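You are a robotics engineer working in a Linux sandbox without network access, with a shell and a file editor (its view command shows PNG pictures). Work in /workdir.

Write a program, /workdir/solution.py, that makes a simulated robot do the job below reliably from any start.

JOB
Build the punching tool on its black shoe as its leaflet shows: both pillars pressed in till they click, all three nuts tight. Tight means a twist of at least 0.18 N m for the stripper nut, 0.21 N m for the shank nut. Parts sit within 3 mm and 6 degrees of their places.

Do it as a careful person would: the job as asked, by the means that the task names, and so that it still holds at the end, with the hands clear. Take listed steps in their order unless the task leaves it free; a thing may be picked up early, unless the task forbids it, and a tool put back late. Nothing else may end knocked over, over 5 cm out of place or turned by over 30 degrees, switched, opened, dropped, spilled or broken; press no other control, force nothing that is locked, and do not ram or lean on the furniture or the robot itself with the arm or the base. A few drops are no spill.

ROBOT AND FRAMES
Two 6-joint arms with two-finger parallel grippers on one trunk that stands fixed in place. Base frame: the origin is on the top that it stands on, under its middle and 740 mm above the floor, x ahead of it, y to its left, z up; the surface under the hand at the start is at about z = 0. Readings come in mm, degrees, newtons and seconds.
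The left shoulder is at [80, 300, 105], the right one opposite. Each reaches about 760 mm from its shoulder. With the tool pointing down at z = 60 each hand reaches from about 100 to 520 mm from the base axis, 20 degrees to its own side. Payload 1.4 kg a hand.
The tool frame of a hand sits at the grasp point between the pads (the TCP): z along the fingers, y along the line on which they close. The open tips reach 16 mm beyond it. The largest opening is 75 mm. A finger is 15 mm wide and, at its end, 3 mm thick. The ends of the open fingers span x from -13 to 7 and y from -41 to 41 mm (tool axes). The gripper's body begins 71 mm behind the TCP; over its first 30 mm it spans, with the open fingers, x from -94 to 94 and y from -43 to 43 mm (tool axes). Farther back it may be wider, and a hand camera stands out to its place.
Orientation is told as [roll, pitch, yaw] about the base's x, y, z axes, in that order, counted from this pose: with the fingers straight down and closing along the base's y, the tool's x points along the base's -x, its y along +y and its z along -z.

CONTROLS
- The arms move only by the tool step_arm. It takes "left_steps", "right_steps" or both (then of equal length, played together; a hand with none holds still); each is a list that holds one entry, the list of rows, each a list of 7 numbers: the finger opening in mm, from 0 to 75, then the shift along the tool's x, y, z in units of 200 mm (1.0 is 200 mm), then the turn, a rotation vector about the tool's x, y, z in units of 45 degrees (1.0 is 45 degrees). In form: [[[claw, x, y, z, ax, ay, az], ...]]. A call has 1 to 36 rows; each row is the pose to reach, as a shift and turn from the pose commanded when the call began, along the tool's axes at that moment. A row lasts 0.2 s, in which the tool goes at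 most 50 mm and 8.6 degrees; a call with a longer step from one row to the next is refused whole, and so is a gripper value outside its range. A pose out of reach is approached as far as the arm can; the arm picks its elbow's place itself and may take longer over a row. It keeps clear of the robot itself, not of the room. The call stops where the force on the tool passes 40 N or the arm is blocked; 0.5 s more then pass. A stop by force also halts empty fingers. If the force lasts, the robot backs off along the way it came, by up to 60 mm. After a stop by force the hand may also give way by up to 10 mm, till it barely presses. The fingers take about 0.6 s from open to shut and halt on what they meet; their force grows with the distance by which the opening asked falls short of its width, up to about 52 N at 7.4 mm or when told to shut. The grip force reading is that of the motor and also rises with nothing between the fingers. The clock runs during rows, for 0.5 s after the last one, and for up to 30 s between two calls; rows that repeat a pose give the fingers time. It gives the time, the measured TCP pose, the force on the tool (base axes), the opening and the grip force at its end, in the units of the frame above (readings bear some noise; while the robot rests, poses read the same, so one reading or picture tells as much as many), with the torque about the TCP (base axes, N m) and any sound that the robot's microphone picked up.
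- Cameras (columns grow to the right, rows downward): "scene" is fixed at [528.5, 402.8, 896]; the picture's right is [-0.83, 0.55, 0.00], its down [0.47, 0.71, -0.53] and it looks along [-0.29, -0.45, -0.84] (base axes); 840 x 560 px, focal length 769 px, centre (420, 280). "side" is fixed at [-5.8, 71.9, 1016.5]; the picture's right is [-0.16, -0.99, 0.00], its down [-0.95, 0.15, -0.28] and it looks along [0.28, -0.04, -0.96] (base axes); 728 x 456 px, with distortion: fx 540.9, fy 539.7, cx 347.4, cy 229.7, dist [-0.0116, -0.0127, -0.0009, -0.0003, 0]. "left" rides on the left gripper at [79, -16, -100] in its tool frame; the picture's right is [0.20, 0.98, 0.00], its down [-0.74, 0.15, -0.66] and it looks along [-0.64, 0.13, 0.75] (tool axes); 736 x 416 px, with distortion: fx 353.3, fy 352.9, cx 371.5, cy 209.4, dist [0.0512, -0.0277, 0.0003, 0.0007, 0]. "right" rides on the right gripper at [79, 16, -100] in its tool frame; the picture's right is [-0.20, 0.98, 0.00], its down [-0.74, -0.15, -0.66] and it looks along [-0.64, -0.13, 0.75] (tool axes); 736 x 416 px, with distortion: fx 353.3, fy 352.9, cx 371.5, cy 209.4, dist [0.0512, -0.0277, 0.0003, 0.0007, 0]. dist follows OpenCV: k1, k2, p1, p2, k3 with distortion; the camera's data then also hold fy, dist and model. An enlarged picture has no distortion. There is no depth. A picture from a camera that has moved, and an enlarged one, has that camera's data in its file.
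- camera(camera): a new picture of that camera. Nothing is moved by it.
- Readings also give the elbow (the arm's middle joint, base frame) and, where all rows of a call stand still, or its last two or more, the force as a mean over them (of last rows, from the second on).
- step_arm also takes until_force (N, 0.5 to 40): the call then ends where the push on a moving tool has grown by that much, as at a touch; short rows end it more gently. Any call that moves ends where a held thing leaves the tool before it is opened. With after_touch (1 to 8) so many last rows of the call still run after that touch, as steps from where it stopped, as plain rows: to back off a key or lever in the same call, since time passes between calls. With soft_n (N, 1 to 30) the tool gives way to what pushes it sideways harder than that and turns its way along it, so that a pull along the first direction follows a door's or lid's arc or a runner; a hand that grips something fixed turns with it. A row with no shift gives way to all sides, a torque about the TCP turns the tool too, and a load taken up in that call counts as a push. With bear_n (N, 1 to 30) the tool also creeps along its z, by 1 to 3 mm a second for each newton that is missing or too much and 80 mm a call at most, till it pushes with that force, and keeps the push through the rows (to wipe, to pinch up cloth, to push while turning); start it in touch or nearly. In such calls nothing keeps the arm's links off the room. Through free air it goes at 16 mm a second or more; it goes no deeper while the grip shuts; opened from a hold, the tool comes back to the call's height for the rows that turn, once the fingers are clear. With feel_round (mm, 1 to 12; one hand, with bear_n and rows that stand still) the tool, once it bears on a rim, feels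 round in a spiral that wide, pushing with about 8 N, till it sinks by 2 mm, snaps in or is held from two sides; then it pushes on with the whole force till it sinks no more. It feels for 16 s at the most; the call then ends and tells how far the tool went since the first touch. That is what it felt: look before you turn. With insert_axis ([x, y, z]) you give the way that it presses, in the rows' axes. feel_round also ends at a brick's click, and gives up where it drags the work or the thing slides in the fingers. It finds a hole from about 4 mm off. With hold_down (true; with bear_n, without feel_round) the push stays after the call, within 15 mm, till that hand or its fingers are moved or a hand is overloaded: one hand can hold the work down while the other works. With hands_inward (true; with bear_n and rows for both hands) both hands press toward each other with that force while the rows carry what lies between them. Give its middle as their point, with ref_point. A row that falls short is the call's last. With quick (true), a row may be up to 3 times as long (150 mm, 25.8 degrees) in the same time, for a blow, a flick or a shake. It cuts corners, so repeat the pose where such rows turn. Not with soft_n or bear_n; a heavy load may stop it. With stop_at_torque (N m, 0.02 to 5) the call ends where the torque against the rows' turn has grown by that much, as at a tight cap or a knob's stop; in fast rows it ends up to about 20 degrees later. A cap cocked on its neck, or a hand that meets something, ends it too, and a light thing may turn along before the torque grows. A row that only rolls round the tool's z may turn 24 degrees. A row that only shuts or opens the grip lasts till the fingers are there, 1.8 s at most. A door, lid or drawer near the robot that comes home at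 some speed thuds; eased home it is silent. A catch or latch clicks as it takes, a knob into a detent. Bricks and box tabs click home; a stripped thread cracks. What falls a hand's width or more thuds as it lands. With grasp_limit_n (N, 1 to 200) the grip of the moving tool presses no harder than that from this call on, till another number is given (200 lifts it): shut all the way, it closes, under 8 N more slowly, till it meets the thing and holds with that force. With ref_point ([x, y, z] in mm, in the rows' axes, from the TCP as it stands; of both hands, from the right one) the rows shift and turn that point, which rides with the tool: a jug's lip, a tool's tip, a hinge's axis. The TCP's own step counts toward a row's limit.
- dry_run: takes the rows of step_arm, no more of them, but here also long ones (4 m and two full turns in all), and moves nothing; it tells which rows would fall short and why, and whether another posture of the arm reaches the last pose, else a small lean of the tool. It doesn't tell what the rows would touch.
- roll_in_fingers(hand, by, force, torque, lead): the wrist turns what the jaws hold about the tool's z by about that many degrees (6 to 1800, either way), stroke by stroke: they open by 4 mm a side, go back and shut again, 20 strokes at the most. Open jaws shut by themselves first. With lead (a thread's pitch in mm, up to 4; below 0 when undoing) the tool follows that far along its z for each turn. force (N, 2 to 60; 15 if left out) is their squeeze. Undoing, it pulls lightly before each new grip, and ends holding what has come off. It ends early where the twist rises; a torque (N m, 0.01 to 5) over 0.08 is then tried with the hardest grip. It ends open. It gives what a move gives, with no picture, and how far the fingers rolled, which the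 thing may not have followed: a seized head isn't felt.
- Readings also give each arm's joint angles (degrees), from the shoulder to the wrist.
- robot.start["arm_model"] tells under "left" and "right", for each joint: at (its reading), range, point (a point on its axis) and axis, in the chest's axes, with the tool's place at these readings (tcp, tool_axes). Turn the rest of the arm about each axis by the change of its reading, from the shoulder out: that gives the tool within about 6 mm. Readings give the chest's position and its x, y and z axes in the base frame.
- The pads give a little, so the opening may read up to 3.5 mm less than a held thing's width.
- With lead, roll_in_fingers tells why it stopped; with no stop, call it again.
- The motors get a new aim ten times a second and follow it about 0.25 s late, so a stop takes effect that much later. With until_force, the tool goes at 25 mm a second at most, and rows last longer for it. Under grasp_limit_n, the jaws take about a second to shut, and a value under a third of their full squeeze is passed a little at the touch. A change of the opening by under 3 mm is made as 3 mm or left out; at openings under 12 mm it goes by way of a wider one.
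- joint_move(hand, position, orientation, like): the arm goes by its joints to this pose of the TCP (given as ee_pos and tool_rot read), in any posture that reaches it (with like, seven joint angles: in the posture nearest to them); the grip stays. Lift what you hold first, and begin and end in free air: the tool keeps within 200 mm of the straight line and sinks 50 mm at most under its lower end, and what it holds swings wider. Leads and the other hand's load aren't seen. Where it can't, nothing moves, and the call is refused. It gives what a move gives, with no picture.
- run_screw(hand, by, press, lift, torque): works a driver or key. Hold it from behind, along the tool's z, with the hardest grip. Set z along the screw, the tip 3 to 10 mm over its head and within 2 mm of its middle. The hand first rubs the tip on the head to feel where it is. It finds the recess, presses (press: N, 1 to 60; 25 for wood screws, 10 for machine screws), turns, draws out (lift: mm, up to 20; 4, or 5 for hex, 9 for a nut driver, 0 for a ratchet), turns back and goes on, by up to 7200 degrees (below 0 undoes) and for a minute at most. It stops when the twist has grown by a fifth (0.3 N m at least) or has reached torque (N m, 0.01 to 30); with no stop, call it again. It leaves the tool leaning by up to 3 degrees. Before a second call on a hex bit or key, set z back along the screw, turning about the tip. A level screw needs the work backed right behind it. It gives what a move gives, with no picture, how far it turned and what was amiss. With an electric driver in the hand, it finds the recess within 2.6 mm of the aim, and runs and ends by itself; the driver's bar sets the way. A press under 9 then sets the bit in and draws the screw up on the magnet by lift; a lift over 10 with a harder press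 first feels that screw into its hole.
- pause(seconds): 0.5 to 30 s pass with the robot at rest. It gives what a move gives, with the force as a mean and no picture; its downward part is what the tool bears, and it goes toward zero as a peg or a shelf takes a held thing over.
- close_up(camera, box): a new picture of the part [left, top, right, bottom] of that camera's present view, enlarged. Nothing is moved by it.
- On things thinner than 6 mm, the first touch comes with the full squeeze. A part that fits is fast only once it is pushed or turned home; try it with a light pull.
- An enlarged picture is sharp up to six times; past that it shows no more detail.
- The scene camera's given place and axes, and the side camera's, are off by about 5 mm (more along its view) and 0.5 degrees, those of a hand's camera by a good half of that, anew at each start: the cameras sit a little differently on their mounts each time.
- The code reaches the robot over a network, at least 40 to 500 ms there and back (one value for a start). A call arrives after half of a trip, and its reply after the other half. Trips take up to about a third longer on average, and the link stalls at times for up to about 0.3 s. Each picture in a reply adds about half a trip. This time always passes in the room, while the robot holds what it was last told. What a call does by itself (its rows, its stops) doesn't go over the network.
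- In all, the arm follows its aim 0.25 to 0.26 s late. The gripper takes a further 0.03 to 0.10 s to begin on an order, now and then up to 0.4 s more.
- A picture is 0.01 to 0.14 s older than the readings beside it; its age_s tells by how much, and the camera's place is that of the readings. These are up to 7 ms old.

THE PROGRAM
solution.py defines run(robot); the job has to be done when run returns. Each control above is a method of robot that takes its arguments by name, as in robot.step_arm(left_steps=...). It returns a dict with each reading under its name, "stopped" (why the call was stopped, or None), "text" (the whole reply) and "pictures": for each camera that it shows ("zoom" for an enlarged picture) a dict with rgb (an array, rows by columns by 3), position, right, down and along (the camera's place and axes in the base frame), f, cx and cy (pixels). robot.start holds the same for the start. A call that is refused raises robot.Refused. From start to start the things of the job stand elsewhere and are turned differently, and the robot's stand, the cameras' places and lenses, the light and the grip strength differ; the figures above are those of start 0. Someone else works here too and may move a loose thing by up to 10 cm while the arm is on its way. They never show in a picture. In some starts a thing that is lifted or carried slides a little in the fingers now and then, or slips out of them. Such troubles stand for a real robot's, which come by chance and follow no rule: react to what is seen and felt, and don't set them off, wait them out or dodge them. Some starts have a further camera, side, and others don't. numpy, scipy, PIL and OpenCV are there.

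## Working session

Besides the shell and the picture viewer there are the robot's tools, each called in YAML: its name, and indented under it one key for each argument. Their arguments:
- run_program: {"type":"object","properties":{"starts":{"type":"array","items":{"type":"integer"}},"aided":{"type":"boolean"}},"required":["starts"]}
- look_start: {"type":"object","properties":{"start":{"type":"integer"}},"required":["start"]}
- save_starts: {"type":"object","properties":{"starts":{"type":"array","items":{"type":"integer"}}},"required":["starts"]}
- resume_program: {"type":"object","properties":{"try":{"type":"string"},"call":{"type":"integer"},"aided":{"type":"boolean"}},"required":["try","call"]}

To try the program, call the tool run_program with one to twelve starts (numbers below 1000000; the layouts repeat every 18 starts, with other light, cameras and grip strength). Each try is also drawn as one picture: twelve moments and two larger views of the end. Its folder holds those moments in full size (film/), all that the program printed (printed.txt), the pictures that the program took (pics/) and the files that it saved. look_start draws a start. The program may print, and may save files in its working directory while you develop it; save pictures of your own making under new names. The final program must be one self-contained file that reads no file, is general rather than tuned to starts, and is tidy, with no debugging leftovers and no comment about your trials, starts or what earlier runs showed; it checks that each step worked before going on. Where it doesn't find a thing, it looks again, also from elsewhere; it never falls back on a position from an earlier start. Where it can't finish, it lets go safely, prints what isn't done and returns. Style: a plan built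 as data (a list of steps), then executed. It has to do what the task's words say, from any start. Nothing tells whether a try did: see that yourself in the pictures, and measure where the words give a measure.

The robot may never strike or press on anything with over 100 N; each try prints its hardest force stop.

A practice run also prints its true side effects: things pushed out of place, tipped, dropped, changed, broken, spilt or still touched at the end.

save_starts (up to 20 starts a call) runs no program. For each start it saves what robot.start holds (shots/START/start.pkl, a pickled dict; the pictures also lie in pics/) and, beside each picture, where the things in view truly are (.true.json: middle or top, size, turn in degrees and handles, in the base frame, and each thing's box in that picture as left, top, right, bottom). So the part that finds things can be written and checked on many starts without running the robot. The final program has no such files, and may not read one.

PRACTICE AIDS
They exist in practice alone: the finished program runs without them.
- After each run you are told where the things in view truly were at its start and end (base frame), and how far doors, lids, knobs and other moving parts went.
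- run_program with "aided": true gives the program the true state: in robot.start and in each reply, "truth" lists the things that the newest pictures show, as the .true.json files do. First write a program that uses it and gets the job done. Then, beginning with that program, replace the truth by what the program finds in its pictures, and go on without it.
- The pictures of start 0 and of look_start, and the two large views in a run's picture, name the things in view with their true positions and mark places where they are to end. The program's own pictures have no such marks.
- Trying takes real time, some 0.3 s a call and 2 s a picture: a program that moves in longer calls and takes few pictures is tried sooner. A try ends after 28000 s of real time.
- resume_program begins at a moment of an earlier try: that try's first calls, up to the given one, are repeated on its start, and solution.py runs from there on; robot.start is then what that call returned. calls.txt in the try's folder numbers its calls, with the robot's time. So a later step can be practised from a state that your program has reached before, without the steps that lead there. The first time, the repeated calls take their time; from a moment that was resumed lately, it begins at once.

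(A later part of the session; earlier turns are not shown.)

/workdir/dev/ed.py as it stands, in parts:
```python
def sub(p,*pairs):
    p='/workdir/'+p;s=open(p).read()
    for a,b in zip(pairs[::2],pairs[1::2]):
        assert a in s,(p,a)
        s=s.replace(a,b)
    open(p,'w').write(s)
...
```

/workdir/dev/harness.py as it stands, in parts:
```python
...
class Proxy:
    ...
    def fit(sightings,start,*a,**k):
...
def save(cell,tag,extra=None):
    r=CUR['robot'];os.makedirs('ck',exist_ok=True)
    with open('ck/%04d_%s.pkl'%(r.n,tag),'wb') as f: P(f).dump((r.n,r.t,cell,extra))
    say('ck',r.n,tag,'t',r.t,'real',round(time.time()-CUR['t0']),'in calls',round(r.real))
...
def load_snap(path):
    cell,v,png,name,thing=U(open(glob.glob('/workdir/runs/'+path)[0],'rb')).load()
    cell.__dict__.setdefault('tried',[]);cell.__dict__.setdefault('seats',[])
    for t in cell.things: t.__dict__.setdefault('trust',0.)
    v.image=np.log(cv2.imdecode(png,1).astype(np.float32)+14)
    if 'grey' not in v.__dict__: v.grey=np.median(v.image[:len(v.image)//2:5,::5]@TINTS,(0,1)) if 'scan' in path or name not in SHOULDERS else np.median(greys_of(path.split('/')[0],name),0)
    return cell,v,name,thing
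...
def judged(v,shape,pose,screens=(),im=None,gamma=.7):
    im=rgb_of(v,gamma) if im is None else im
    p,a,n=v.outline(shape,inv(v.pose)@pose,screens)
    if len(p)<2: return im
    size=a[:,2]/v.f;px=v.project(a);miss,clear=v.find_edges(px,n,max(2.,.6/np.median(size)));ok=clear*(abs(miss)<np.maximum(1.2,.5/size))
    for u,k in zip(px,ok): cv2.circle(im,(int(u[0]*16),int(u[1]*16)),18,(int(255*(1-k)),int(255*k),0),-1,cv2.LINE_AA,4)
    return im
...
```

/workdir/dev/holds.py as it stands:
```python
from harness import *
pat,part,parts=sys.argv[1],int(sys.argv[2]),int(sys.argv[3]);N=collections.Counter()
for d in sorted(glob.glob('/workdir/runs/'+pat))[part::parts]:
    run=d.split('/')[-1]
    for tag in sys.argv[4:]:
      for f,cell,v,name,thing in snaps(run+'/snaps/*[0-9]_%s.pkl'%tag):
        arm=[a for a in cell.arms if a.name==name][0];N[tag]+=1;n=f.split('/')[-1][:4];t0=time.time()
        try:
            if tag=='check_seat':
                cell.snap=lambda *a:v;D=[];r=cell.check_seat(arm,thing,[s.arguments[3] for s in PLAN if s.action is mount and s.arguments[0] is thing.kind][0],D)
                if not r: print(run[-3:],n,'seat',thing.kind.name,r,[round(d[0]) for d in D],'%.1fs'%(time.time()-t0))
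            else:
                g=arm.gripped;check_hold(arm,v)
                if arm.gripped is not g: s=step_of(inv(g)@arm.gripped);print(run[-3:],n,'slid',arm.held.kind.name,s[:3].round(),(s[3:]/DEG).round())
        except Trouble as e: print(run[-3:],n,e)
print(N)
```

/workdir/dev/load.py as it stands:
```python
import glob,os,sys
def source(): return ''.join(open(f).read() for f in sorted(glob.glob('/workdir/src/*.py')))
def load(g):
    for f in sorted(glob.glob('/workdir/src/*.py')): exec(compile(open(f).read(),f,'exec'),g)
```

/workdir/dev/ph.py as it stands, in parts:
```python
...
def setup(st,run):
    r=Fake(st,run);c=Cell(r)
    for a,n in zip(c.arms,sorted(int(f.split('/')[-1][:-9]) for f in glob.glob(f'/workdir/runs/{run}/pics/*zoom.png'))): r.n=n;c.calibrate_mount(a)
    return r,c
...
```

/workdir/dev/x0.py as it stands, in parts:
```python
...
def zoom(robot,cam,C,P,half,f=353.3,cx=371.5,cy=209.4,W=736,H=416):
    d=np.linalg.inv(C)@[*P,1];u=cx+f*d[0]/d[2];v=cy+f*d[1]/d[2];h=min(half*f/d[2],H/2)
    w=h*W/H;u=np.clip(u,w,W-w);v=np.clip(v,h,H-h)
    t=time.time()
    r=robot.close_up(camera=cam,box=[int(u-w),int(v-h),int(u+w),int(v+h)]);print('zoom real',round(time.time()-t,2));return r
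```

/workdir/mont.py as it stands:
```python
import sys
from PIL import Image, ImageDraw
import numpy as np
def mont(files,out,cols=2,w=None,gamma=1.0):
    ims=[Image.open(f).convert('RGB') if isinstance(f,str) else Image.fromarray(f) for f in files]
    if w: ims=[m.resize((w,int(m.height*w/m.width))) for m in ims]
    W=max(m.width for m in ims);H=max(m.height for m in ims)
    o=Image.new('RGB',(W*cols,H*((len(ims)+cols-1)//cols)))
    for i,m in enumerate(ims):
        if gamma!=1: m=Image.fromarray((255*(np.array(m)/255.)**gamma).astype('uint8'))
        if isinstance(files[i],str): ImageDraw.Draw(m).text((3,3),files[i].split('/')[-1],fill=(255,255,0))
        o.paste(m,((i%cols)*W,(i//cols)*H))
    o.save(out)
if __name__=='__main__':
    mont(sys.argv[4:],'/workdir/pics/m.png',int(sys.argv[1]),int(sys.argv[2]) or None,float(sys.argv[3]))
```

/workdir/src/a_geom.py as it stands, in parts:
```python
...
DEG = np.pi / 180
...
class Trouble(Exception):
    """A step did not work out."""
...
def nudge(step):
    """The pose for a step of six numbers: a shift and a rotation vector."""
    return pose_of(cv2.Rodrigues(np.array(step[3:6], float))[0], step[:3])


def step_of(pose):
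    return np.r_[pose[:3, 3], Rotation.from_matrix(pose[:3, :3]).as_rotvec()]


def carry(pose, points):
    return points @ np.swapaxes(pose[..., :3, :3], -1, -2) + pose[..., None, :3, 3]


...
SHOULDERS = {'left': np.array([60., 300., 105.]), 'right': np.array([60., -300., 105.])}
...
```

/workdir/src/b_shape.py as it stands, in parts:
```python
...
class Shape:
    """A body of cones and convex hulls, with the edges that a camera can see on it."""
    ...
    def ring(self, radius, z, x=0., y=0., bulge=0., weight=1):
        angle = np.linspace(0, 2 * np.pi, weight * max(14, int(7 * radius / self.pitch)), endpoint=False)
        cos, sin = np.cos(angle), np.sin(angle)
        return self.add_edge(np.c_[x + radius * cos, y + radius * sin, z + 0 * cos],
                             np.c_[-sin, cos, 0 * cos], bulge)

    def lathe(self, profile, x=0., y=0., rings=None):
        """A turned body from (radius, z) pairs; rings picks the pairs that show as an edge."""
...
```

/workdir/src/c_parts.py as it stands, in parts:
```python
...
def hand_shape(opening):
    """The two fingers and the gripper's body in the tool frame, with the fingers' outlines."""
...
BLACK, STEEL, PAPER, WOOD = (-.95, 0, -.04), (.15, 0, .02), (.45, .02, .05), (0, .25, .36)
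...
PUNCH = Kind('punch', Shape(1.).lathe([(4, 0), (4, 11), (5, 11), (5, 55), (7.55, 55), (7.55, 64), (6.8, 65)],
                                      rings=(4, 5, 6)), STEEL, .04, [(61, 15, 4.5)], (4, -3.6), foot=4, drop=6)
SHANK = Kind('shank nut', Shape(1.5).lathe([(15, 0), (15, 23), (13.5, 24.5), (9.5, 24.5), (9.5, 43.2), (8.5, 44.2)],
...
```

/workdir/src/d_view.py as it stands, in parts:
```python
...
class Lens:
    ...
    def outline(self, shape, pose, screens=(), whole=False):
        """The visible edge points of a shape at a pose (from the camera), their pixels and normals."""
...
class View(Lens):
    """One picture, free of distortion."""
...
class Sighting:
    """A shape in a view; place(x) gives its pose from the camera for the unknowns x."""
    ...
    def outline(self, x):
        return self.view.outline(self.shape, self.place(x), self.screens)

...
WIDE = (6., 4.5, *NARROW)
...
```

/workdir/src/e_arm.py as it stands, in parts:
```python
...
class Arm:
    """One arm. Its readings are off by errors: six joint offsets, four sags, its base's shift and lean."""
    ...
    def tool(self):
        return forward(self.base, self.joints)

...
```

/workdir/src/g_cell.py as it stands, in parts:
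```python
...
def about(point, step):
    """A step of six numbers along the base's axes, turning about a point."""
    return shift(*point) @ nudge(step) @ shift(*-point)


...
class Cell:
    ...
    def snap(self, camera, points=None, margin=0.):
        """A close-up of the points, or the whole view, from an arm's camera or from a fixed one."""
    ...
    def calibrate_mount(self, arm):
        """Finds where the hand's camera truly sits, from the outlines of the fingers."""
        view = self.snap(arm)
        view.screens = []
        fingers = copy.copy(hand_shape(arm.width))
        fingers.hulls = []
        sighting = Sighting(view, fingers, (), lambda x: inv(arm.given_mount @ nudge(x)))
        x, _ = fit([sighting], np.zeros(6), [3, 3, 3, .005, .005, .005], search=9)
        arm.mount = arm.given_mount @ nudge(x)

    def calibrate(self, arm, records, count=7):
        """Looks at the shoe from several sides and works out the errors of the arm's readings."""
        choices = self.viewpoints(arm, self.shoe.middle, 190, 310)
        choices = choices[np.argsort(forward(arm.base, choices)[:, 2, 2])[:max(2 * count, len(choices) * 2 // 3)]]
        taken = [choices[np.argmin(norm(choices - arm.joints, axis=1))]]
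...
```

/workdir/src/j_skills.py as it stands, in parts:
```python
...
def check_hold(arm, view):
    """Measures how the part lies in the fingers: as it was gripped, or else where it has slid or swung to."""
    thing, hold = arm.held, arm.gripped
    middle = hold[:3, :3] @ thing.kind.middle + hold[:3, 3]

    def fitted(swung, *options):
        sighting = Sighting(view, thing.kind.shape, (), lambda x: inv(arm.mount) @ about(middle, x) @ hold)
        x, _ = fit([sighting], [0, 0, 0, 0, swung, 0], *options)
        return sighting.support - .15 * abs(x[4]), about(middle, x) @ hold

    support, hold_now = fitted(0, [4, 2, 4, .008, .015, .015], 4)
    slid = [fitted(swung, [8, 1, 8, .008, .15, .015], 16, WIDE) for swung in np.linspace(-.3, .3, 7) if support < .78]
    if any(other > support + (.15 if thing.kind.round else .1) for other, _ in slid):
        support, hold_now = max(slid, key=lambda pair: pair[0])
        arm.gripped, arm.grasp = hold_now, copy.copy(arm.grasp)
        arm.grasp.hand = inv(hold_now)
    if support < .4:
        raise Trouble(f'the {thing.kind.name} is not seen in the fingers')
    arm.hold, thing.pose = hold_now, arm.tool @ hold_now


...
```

View /workdir/pics/m.png

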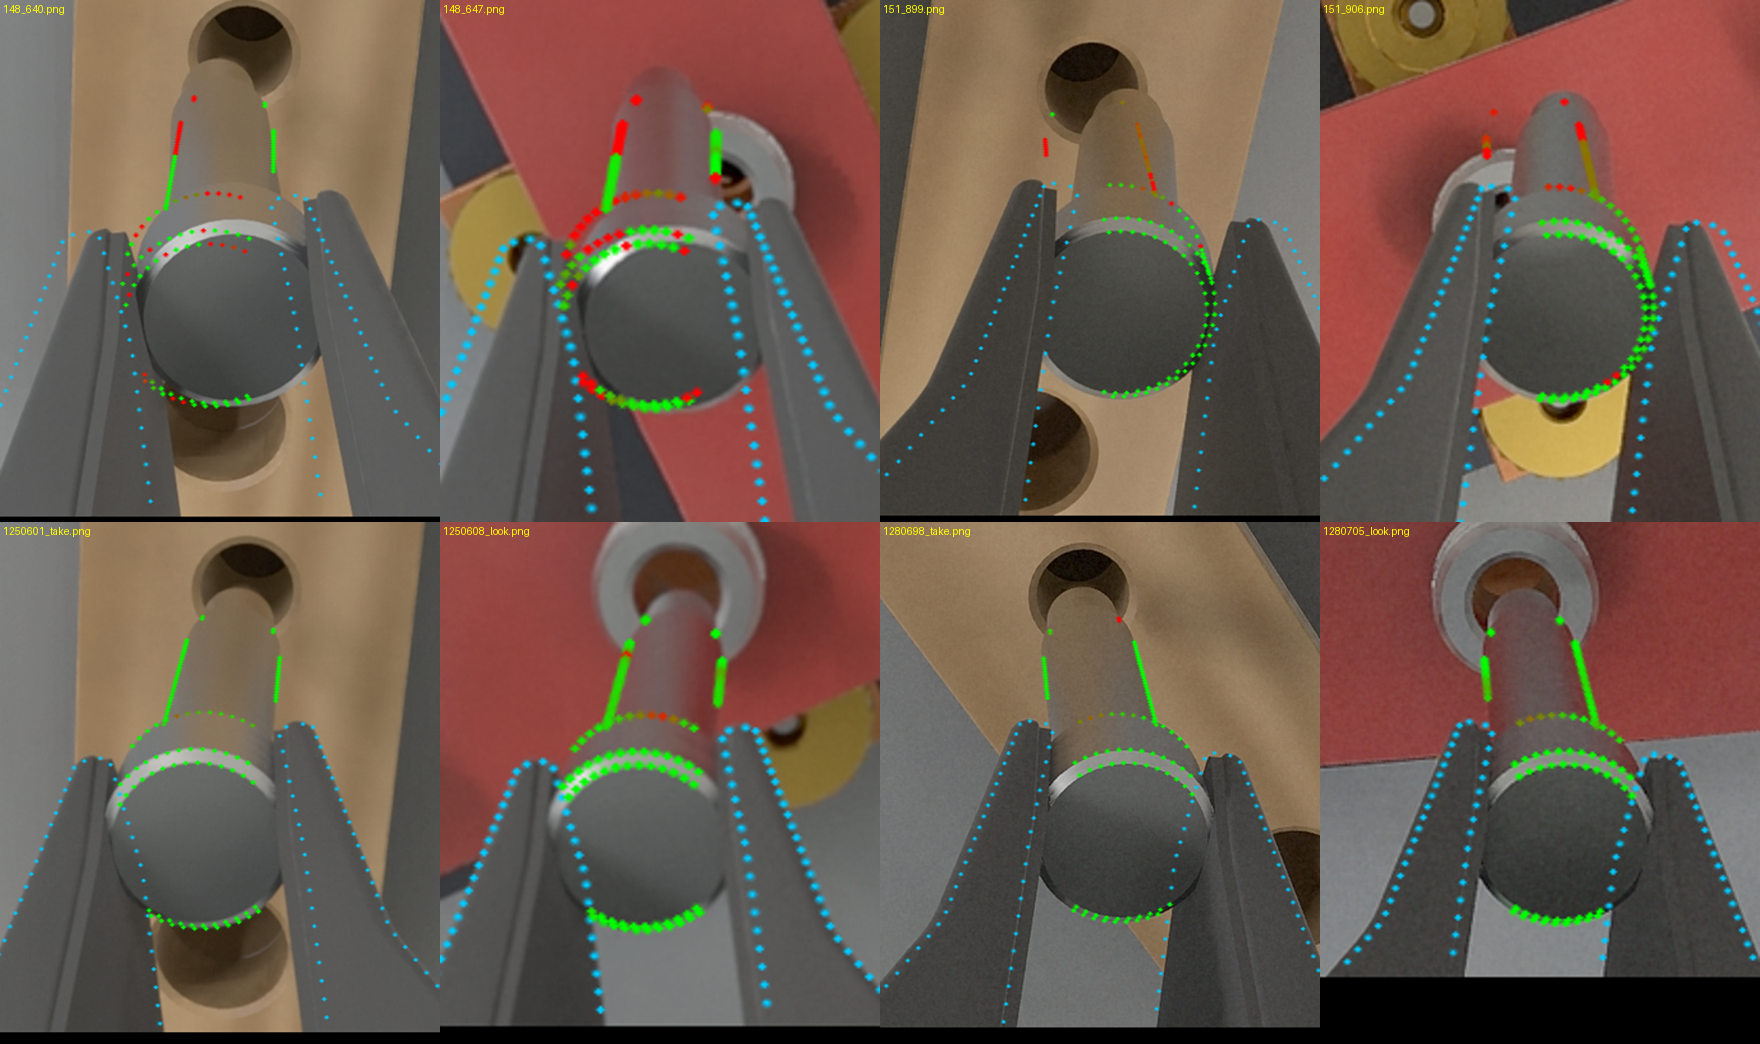

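```bash
cd /workdir && cat > dev/p3.py <<'E'
from ph import *
ims=[]
for st,k in((148,1),(151,0)):
    r,c=setup(st,f'063_start{st}');a=c.arms[k]
    ns=sorted(int(f.split('/')[-1][:-9]) for f in glob.glob(f'/workdir/runs/063_start{st}/pics/*zoom.png'))
    r.n=ns[k];v=c.snap(a);v.screens=[];fing=copy.copy(hand_shape(a.width));fing.hulls=[]
    print(st,a.width,v.f,v.centre,a.lens.f,a.lens.centre)
    for tag,m in(('given',a.given_mount),('fit',a.mount)):
        p=f'/tmp/{st}{tag}.png';Image.fromarray(judged(v,fing,v.pose@inv(m))).save(p);ims.append(p)
os.system('/workdir/dev/py /workdir/mont.py 2 900 1 '+' '.join(ims))
E
dev/py /workdir/dev/p3.py
```

```text
148 75.0 357.8 [372.  208.9] 353.3 [371.  208.9]
151 74.9 357.8 [372.  208.9] 353.3 [371.  208.9]
```

View /workdir/pics/m.png

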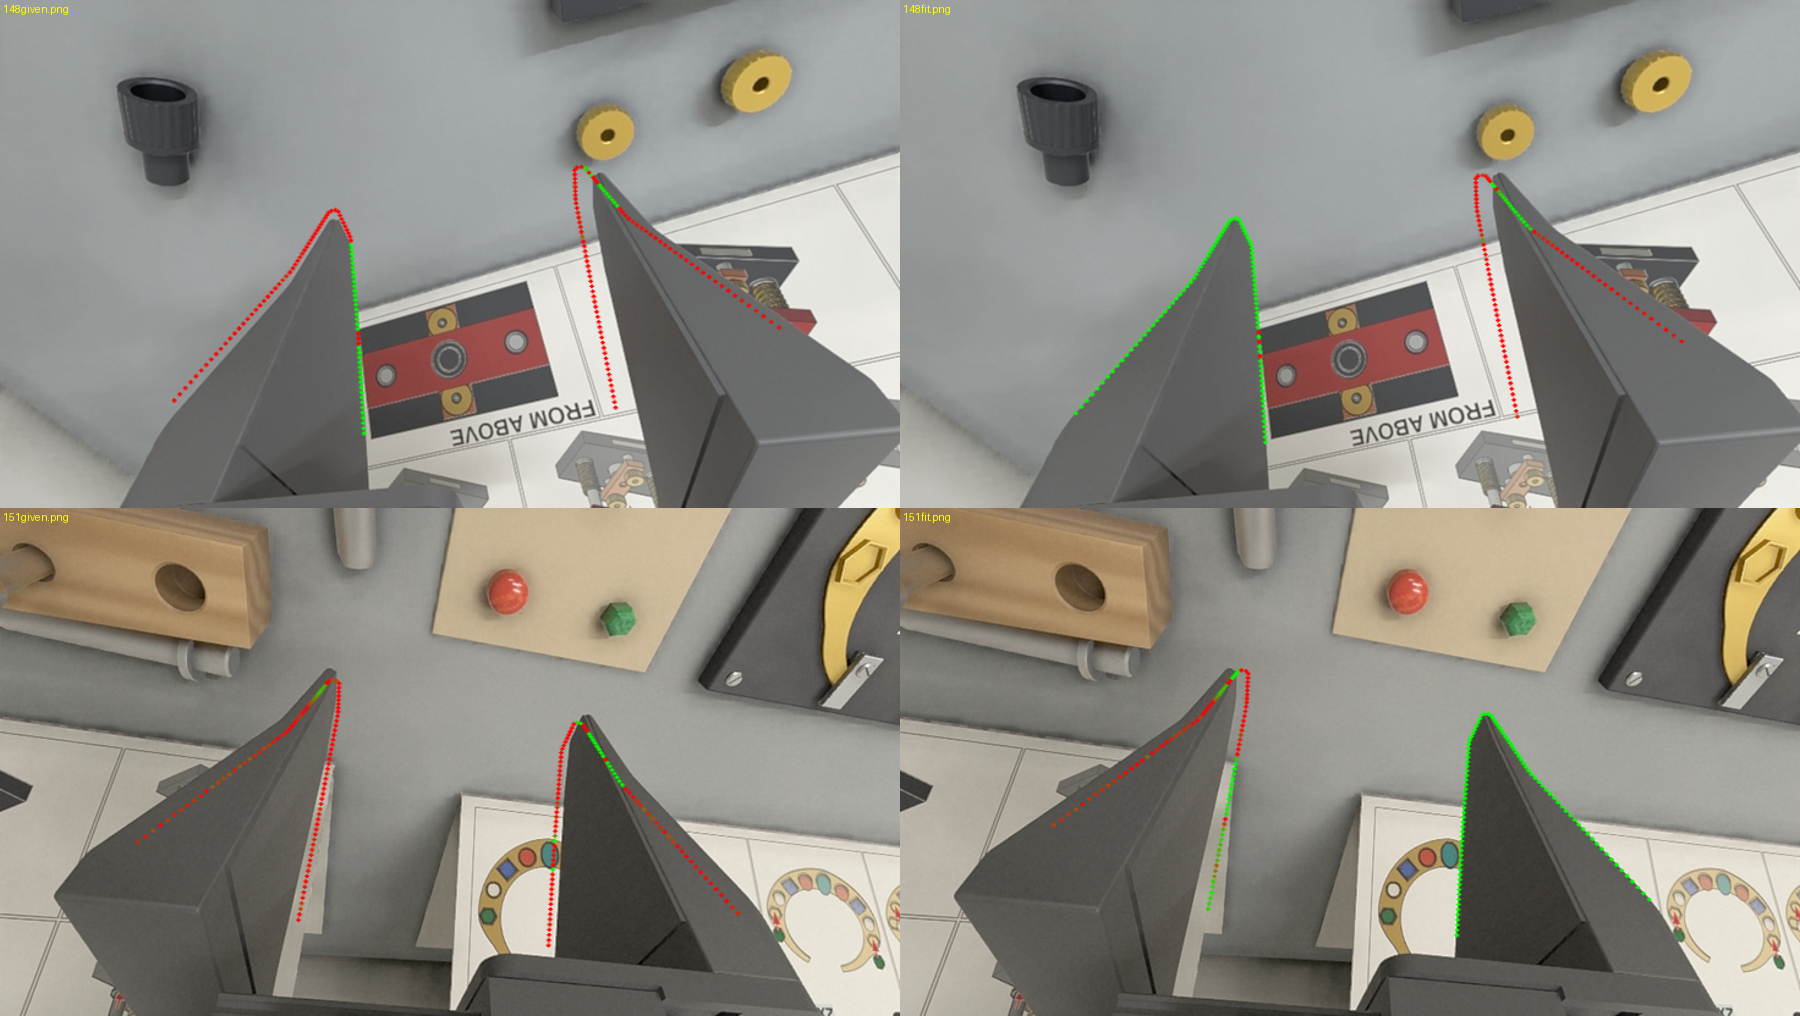

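```bash
cd /workdir && cat > dev/p4.py <<'E'
from harness import *
def pic(f):
    d=json.load(open(f[:-4]+'.json'));d['rgb']=np.array(Image.open(f).convert('RGB'));return d
seen=set();R=[]
for d in sorted(glob.glob('/workdir/runs/0[3-6]*'),reverse=True):
    st=int(d.split('start')[1].split('_')[0])
    fs=sorted(glob.glob(d+'/pics/00[1-9]_zoom.png'))
    if st in seen or not fs or not fs[0].endswith('001_zoom.png') or len(fs)<2: continue
    seen.add(st)
    for side,f in zip(('left','right'),fs):
        v=View(pic(f))
        if abs(v.f-357.8)>15: continue
        if 'G0' not in G: 
            class R0: start=pickle.load(open('/workdir/shots/148/start.pkl','rb'))
            G0={s:Arm(R0,s).given_mount for s in SHOULDERS}
        gm=G0[side];fing=copy.copy(hand_shape(75.));fing.hulls=[]
        s=Sighting(v,fing,(),lambda x:inv(gm@nudge(x)));x,_=fit([s],np.zeros(6),[3,3,3,.005,.005,.005],search=9);s0=s.support;o=[]
        for z in range(-16,17,4):
            y,_=fit([s],[0,0,z,0,0,0],[4,4,4,.005,.005,.005],search=12);o.append((s.support,y))
        b=max(o,key=lambda t:t[0]);R.append(np.r_[b[0],b[1]])
        if b[0]-s0>.03 or b[0]<.85: print(st,side,round(s0,2),x[:3],'->',round(b[0],2),b[1][:3],np.degrees(b[1][3:]),[round(float(t[0]),2) for t in o])
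R=np.array(R);print(len(R),R.mean(0),R.std(0)*[1,1,1,1,57,57,57],abs(R).max(0),R[:,0].min())
E
dev/py /workdir/dev/p4.py
```

```text
151 left 0.68 [-2.78  2.98 -0.05] -> 0.93 [-1.05  2.57  6.5 ] [ 0.19 -0.   -0.05] [0.57, 0.62, 0.62, 0.62, 0.69, 0.92, 0.92, 0.92, 0.93]
148 right 0.57 [-0.37 -2.58  0.11] -> 0.91 [-2.63 -3.15  9.18] [ 0.17 -0.01  0.09] [0.44, 0.44, 0.56, 0.53, 0.57, 0.9, 0.9, 0.91, 0.91]
109 right 0.81 [ 0.13  3.   -2.69] -> 0.92 [-1.65  2.57  4.25] [-0.03  0.06  0.27] [0.66, 0.61, 0.78, 0.81, 0.81, 0.92, 0.92, 0.92, 0.67]
101 left 0.6 [ 0.45  2.7  -0.61] -> 0.93 [2.68 1.9  8.21] [-0.08 -0.05 -0.22] [0.42, 0.47, 0.48, 0.55, 0.6, 0.91, 0.93, 0.93, 0.93]
95 left 0.6 [-0.49  2.69 -0.17] -> 0.91 [-2.62  1.39  7.53] [-0.02 -0.04 -0.13] [0.54, 0.53, 0.54, 0.57, 0.89, 0.9, 0.9, 0.91, 0.91]
76 right 0.82 [ 0.59 -1.83 -3.31] -> 0.82 [ 0.63 -1.91 -3.14] [ 0.11 -0.04 -0.08] [0.58, 0.81, 0.81, 0.81, 0.82, 0.82, 0.82, 0.59, 0.48]
75 right 0.84 [ 1.54 -2.01  0.7 ] -> 0.84 [ 1.58 -2.04  0.71] [0.12 0.1  0.15] [0.58, 0.58, 0.61, 0.84, 0.84, 0.84, 0.61, 0.6, 0.62]
112 [ 0.92 -0.04 -0.31  0.9   0.   -0.    0.  ] [0.02 1.71 1.75 3.32 0.07 0.05 0.12] [0.97 4.87 5.27 9.18 0.   0.   0.01] 0.8185085654258728
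```

```bash
cd /workdir && cat > /tmp/e.py <<'E'
from ed import *
sub('g_cell','''        sighting = Sighting(view, fingers, (), lambda x: inv(arm.given_mount @ nudge(x)))
        x, _ = fit([sighting], np.zeros(6), [3, 3, 3, .005, .005, .005], search=9)
        arm.mount = arm.given_mount @ nudge(x)
''','''        sighting = Sighting(view, fingers, (), lambda x: inv(arm.given_mount @ nudge(x)))
        fits = [(fit([sighting], [0, 0, ahead, 0, 0, 0], [4, 4, 4, .005, .005, .005], 12)[0], sighting.support)
                for ahead in range(-12, 13, 3)]
        x, support = max(fits, key=lambda pair: pair[1])
        if support < .7:
            raise Trouble(f'the {arm.name} camera does not see both fingers')
        arm.mount = arm.given_mount @ nudge(x)
''')
E
cat dev/ed.py; dev/py /tmp/e.py; cat > dev/p5.py <<'E'
from harness import *
S=[f for f in json.load(open('/workdir/dev/punch_snaps.json')) if not re.search('start(95|101|109)',f)]
var=sys.argv[1]
base=lambda:Shape(1.).lathe([(4, 0), (4, 11), (5, 11), (5, 55), (7.55, 55), (7.55, 64), (6.8, 65)],rings=(4, 5, 6))
if var!='asis': PUNCH.shape={'0':base(),'1':base().ring(4,0),'2':base().ring(4,0,weight=2),'3':base().ring(4,0,weight=3)}[var]
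E=collections.defaultdict(list)
for f in S:
    cell,v,name,_=load_snap(f);a=[a for a in cell.arms if a.name==name][0];g=a.gripped;gr=a.grasp;t=round(gr.tilt/DEG)
    if 20<t<50: continue
    try: check_hold(a,v)
    except Trouble: print(f,'unseen');continue
    if a.gripped is not g: print(f,t,'slid',step_of(inv(g)@a.gripped))
    T=a.hold;grip=carry(T,np.array([[0,0,61.]]))[0]
    for sw in(-.3,-.2,-.1,-.05,.05,.1,.2,.3):
        a.gripped=about(grip,[0,0,0,0,sw,0])@T;a.grasp=gr
        try: check_hold(a,v);e=norm((inv(T)@a.hold)[:2,3])
        except Trouble: e=99
        E[t<20 and t>0,f.split('_')[-1][:4]=='look',sw].append(e)
for k in sorted({k[:2] for k in E}): print(var,k,len(E[(*k,.1)]),[(sw,round(float(np.median(E[(*k,sw)])),1),int(np.sum(np.array(E[(*k,sw)])>2.5))) for sw in(-.3,-.2,-.1,-.05,.05,.1,.2,.3)])
E
(dev/py /workdir/dev/p5.py 0 > /tmp/o0 & dev/py /workdir/dev/p5.py 3 > /tmp/o3; wait; cat /tmp/o0 /tmp/o3)
```

```text
def sub(p,*pairs):
    p='/workdir/'+p;s=open(p).read()
    for a,b in zip(pairs[::2],pairs[1::2]):
        assert a in s,(p,a)
        s=s.replace(a,b)
    open(p,'w').write(s)
def between(p,a,b,new):
    p='/workdir/'+p;s=open(p).read();i=s.index(a);j=s.index(b,i) if b else len(s)
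    open(p,'w').write(s[:i]+new+s[j:])
0 (False, False) 7 [(-0.3, 1.0, 2), (-0.2, 0.7, 3), (-0.1, 6.7, 7), (-0.05, 3.2, 5), (0.05, 3.1, 5), (0.1, 6.1, 7), (0.2, 13.8, 7), (0.3, 13.3, 4)]
0 (False, True) 10 [(-0.3, 0.6, 0), (-0.2, 0.4, 1), (-0.1, 2.3, 5), (-0.05, 2.7, 7), (0.05, 3.3, 10), (0.1, 6.5, 8), (0.2, 0.2, 3), (0.3, 0.6, 3)]
0 (True, False) 8 [(-0.3, 20.8, 8), (-0.2, 14.5, 7), (-0.1, 7.0, 7), (-0.05, 2.1, 0), (0.05, 1.7, 0), (0.1, 1.1, 3), (0.2, 0.1, 0), (0.3, 0.2, 0)]
0 (True, True) 12 [(-0.3, 20.5, 9), (-0.2, 13.9, 10), (-0.1, 5.8, 11), (-0.05, 2.2, 2), (0.05, 2.2, 2), (0.1, 0.4, 0), (0.2, 0.4, 0), (0.3, 0.4, 0)]
3 (False, False) 7 [(-0.3, 1.8, 3), (-0.2, 1.9, 3), (-0.1, 6.8, 6), (-0.05, 3.5, 7), (0.05, 3.3, 6), (0.1, 4.2, 4), (0.2, 11.1, 5), (0.3, 2.2, 3)]
3 (False, True) 10 [(-0.3, 0.6, 0), (-0.2, 0.3, 1), (-0.1, 0.5, 4), (-0.05, 2.6, 6), (0.05, 3.1, 8), (0.1, 6.5, 8), (0.2, 0.2, 3), (0.3, 0.6, 3)]
3 (True, False) 8 [(-0.3, 20.9, 8), (-0.2, 18.6, 6), (-0.1, 0.1, 2), (-0.05, 0.2, 0), (0.05, 2.7, 4), (0.1, 3.2, 5), (0.2, 0.1, 0), (0.3, 0.1, 0)]
3 (True, True) 12 [(-0.3, 20.7, 10), (-0.2, 13.7, 7), (-0.1, 0.2, 2), (-0.05, 0.2, 0), (0.05, 2.3, 5), (0.1, 0.1, 3), (0.2, 0.1, 2), (0.3, 0.1, 1)]Traceback (most recent call last):
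  File "/tmp/e.py", line 2, in <module>
    sub('g_cell','''        sighting = Sighting(view, fingers, (), lambda x: inv(arm.given_mount @ nudge(x)))
    ~~~^^^^^^^^^^^^^^^^^^^^^^^^^^^^^^^^^^^^^^^^^^^^^^^^^^^^^^^^^^^^^^^^^^^^^^^^^^^^^^^^^^^^^^^^^^^^^^^^^^^^^^
            x, _ = fit([sighting], np.zeros(6), [3, 3, 3, .005, .005, .005], search=9)
            ^^^^^^^^^^^^^^^^^^^^^^^^^^^^^^^^^^^^^^^^^^^^^^^^^^^^^^^^^^^^^^^^^^^^^^^^^^
    ...<7 lines>...
            arm.mount = arm.given_mount @ nudge(x)
            ^^^^^^^^^^^^^^^^^^^^^^^^^^^^^^^^^^^^^^
    ''')
    ^^^^
  File "/workdir/dev/ed.py", line 2, in sub
    p='/workdir/'+p;s=open(p).read()
                      ~~~~^^^
FileNotFoundError: [Errno 2] No such file or directory: '/workdir/g_cell'
```

```bash
cd /workdir && sed -i "s#sub('g_cell'#sub('src/g_cell.py'#" /tmp/e.py && cat >> /tmp/e.py <<'E'
sub('src/j_skills.py','''    middle = hold[:3, :3] @ thing.kind.middle + hold[:3, 3]

''','''    middle = hold[:3, :3] @ thing.kind.middle + hold[:3, 3]
    expected = 1 + len(view.outline(thing.kind.shape, inv(arm.mount) @ hold)[0])

''','''        return sighting.support - .15 * abs(x[4]), about(middle, x) @ hold
''','''        shown = np.clip(sighting.count / expected, .3, 1.4)  # a pose that hides its edges proves less
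        return (min(sighting.support, .5) + max(sighting.support - .5, 0) * shown - .15 * abs(x[4]),
                about(middle, x) @ hold)
''')
E
dev/py /tmp/e.py;(dev/py /workdir/dev/p5.py 2 > /tmp/o0 & dev/py /workdir/dev/p5.py 3 > /tmp/o3; wait; cat /tmp/o0 /tmp/o3)
```

```text
2 (False, False) 7 [(-0.3, 0.7, 1), (-0.2, 0.5, 1), (-0.1, 6.9, 6), (-0.05, 3.3, 7), (0.05, 3.3, 6), (0.1, 6.1, 6), (0.2, 2.2, 3), (0.3, 0.7, 2)]
2 (False, True) 10 [(-0.3, 0.6, 0), (-0.2, 0.6, 3), (-0.1, 0.5, 4), (-0.05, 2.7, 7), (0.05, 3.2, 8), (0.1, 6.0, 7), (0.2, 0.2, 2), (0.3, 0.6, 3)]
2 (True, False) 8 [(-0.3, 20.9, 7), (-0.2, 0.1, 2), (-0.1, 0.1, 0), (-0.05, 0.2, 0), (0.05, 4.4, 6), (0.1, 4.0, 8), (0.2, 0.1, 0), (0.3, 0.1, 0)]
2 (True, True) 12 [(-0.3, 0.2, 4), (-0.2, 0.1, 2), (-0.1, 0.1, 0), (-0.05, 0.2, 0), (0.05, 2.8, 7), (0.1, 0.1, 4), (0.2, 0.1, 1), (0.3, 0.1, 1)]
3 (False, False) 7 [(-0.3, 0.7, 1), (-0.2, 1.5, 2), (-0.1, 6.9, 6), (-0.05, 3.5, 7), (0.05, 3.3, 6), (0.1, 4.2, 4), (0.2, 0.9, 2), (0.3, 0.7, 2)]
3 (False, True) 10 [(-0.3, 0.6, 0), (-0.2, 0.6, 3), (-0.1, 0.5, 4), (-0.05, 2.7, 7), (0.05, 3.1, 8), (0.1, 6.0, 7), (0.2, 0.2, 2), (0.3, 0.6, 3)]
3 (True, False) 8 [(-0.3, 20.9, 7), (-0.2, 0.2, 3), (-0.1, 0.1, 0), (-0.05, 0.2, 0), (0.05, 4.4, 6), (0.1, 3.8, 6), (0.2, 0.1, 0), (0.3, 0.1, 0)]
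3 (True, True) 12 [(-0.3, 0.2, 3), (-0.2, 0.1, 1), (-0.1, 0.1, 0), (-0.05, 0.2, 0), (0.05, 2.8, 6), (0.1, 0.2, 5), (0.2, 0.1, 2), (0.3, 0.1, 1)]
```

```bash
cd /workdir && cat > /tmp/e.py <<'E'
from ed import *
sub('src/j_skills.py','''    slid = [fitted(swung, [8, 1, 8, .008, .15, .015], 16, WIDE) for swung in np.linspace(-.3, .3, 7) if support < .78]
    if any(other > support + (.15 if thing.kind.round else .1) for other, _ in slid):
''','''    to_beat = support + (.04 if thing.kind is PUNCH else .15 if thing.kind.round else .1)
    slid = [fitted(swung, [8, 1, 8, .008, .15, .015], 16, WIDE) for swung in np.linspace(-.3, .3, 7) if to_beat < .92]
    if any(other > to_beat for other, _ in slid):
''')
sub('src/c_parts.py','''rings=(4, 5, 6)), STEEL, .04, [(61, 15, 4.5)], (4, -3.6), foot=4, drop=6)''','''rings=(4, 5, 6)).ring(4, 0, weight=2),
             STEEL, .04, [(61, 15, 4.5)], (4, -3.6), foot=4, drop=6)''')
E
dev/py /tmp/e.py;(dev/py /workdir/dev/p5.py asis > /tmp/o0 & dev/py /workdir/dev/holds.py '05[47]*' 0 1 take look bring_over > /tmp/o3; wait; cat /tmp/o0 /tmp/o3)
```

```text
057_start122/snaps/0632_take.pkl 52 slid [ 1.31 -0.84  2.58  0.01 -0.    0.01]
asis (False, False) 7 [(-0.3, 0.7, 0), (-0.2, 0.6, 1), (-0.1, 1.4, 2), (-0.05, 3.2, 5), (0.05, 3.5, 6), (0.1, 2.1, 3), (0.2, 0.6, 2), (0.3, 0.7, 1)]
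asis (False, True) 10 [(-0.3, 0.6, 0), (-0.2, 0.5, 0), (-0.1, 0.3, 0), (-0.05, 2.7, 7), (0.05, 3.2, 8), (0.1, 0.3, 0), (0.2, 0.2, 0), (0.3, 0.2, 1)]
asis (True, False) 8 [(-0.3, 0.1, 3), (-0.2, 0.1, 0), (-0.1, 0.1, 0), (-0.05, 0.2, 0), (0.05, 0.1, 1), (0.1, 0.1, 0), (0.2, 0.1, 0), (0.3, 0.1, 0)]
asis (True, True) 12 [(-0.3, 0.1, 2), (-0.2, 0.1, 1), (-0.1, 0.1, 0), (-0.05, 0.2, 0), (0.05, 0.1, 1), (0.1, 0.1, 1), (0.2, 0.1, 1), (0.3, 0.1, 1)]
100 0593 slid punch [ 4. -1.  5.] [ 0. -4.  0.]
100 0597 slid punch [23. -0. 11.] [  0. -22.   0.]
100 0600 slid punch [ 3. -1.  6.] [ 0. -3.  0.]
102 0474 slid pillar [-5.  1.  2.] [-0.  5. -0.]
102 0608 slid punch [-2. -1.  2.] [-0.  2. -0.]
105 0553 slid punch [9. 0. 6.] [-0. -9. -0.]
105 0557 slid punch [10.  0.  7.] [ -0. -10.  -0.]
105 0580 slid punch [20.  0.  5.] [  0. -18.  -0.]
105 0602 slid punch [ 4.  0. -1.] [-0. -4. -0.]
105 0618 slid punch [21.  0.  5.] [ -0. -19.  -0.]
105 0643 slid punch [-11.   1.  -4.] [-0. 10. -0.]
111 0747 slid punch [-2. -1.  3.] [0. 1. 0.]
122 0632 slid punch [ 1. -1.  3.] [ 1. -0.  0.]
123 0569 slid spring [ 1. -1.  3.] [0. 4. 0.]
123 0572 slid spring [ 2. -1.  3.] [0. 4. 0.]
123 0660 slid punch [15. -0.  6.] [  0. -14.  -0.]
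128 0766 slid shank nut [11.  0. -1.] [  1. -19.  -0.]
Counter({'look': 330, 'take': 200, 'bring_over': 17})
```

```bash
cd /workdir && cat > dev/p6.py <<'E'
from harness import *
ims=[]
for run,n in [('054_start100',597),('054_start102',474),('054_start105',553),('054_start105',580),('054_start105',618),('057_start123',569),('057_start123',660),('057_start128',766)]:
    cell,v,name,_=load_snap(f'{run}/snaps/{n:04d}_*');a=[a for a in cell.arms if a.name==name][0];hold=a.gripped;k=a.held.kind
    middle=hold[:3,:3]@k.middle+hold[:3,3];o=[]
    for sw,opt in [(0,([4,2,4,.008,.015,.015],4))]+[(s,([8,1,8,.008,.15,.015],16,WIDE)) for s in np.linspace(-.3,.3,7)]:
        s=Sighting(v,k.shape,(),lambda x:inv(a.mount)@about(middle,x)@hold);x,_=fit([s],[0,0,0,0,sw,0],*opt);o.append((s.support,s.count,x))
    print(run,n,round(a.grasp.tilt/DEG),len(v.outline(k.shape,inv(a.mount)@hold)[0]),[(round(float(p),2),q,round(float(x[4]),2)) for p,q,x in o])
    check_hold(a,v)
    for j,h in enumerate((about(middle,o[0][2])@hold,a.hold)):
        p=f'/tmp/{run[-3:]}_{n}_{j}.png';Image.fromarray(judged(v,k.shape,a.tool@h)).save(p);ims.append(p)
os.system('/workdir/dev/py /workdir/mont.py 4 470 1 '+' '.join(ims))
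E
dev/py /workdir/dev/p6.py
```

```text
054_start100 597 30 64 [(0.68, 66, -0.0), (0.73, 107, -0.38), (0.62, 72, -0.18), (0.69, 69, -0.09), (0.69, 67, -0.01), (0.62, 91, 0.1), (0.62, 91, 0.1), (0.38, 140, 0.35)]
054_start102 474 68 96 [(0.51, 105, 0.01), (0.5, 107, -0.07), (0.5, 107, -0.07), (0.5, 108, -0.06), (0.88, 103, 0.08), (0.88, 103, 0.08), (0.63, 68, 0.2), (0.63, 65, 0.2)]
054_start105 553 30 51 [(0.79, 49, -0.0), (0.89, 52, -0.16), (0.9, 52, -0.16), (0.81, 47, -0.14), (0.73, 46, -0.13), (0.73, 44, -0.13), (0.3, 68, 0.21), (0.33, 90, 0.57)]
054_start105 580 30 56 [(0.7, 52, 0.0), (0.73, 87, -0.31), (0.74, 53, -0.05), (0.73, 52, -0.03), (0.69, 52, -0.02), (0.67, 53, 0.0), (0.69, 53, 0.03), (0.43, 144, 0.69)]
054_start105 618 30 56 [(0.71, 48, -0.0), (0.81, 84, -0.33), (0.7, 53, -0.07), (0.68, 53, -0.07), (0.71, 50, -0.02), (0.68, 53, 0.0), (0.71, 46, 0.07), (0.42, 151, 0.67)]
057_start123 569 60 104 [(0.77, 86, 0.01), (0.69, 76, -0.3), (0.88, 107, 0.07), (0.86, 108, 0.07), (0.86, 108, 0.07), (0.85, 108, 0.07), (0.85, 109, 0.09), (0.78, 86, 0.27)]
057_start123 660 30 52 [(0.73, 50, 0.0), (0.83, 53, -0.24), (0.75, 50, -0.18), (0.64, 49, -0.17), (0.64, 46, -0.16), (0.66, 46, -0.12), (0.44, 83, 0.18), (0.43, 88, 0.28)]
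057_start128 766 115 149 [(0.67, 146, -0.0), (0.92, 207, -0.32), (0.91, 145, -0.27), (0.91, 140, -0.27), (0.91, 140, -0.27), (0.74, 142, -0.1), (0.75, 142, -0.09), (0.75, 141, -0.09)]
```

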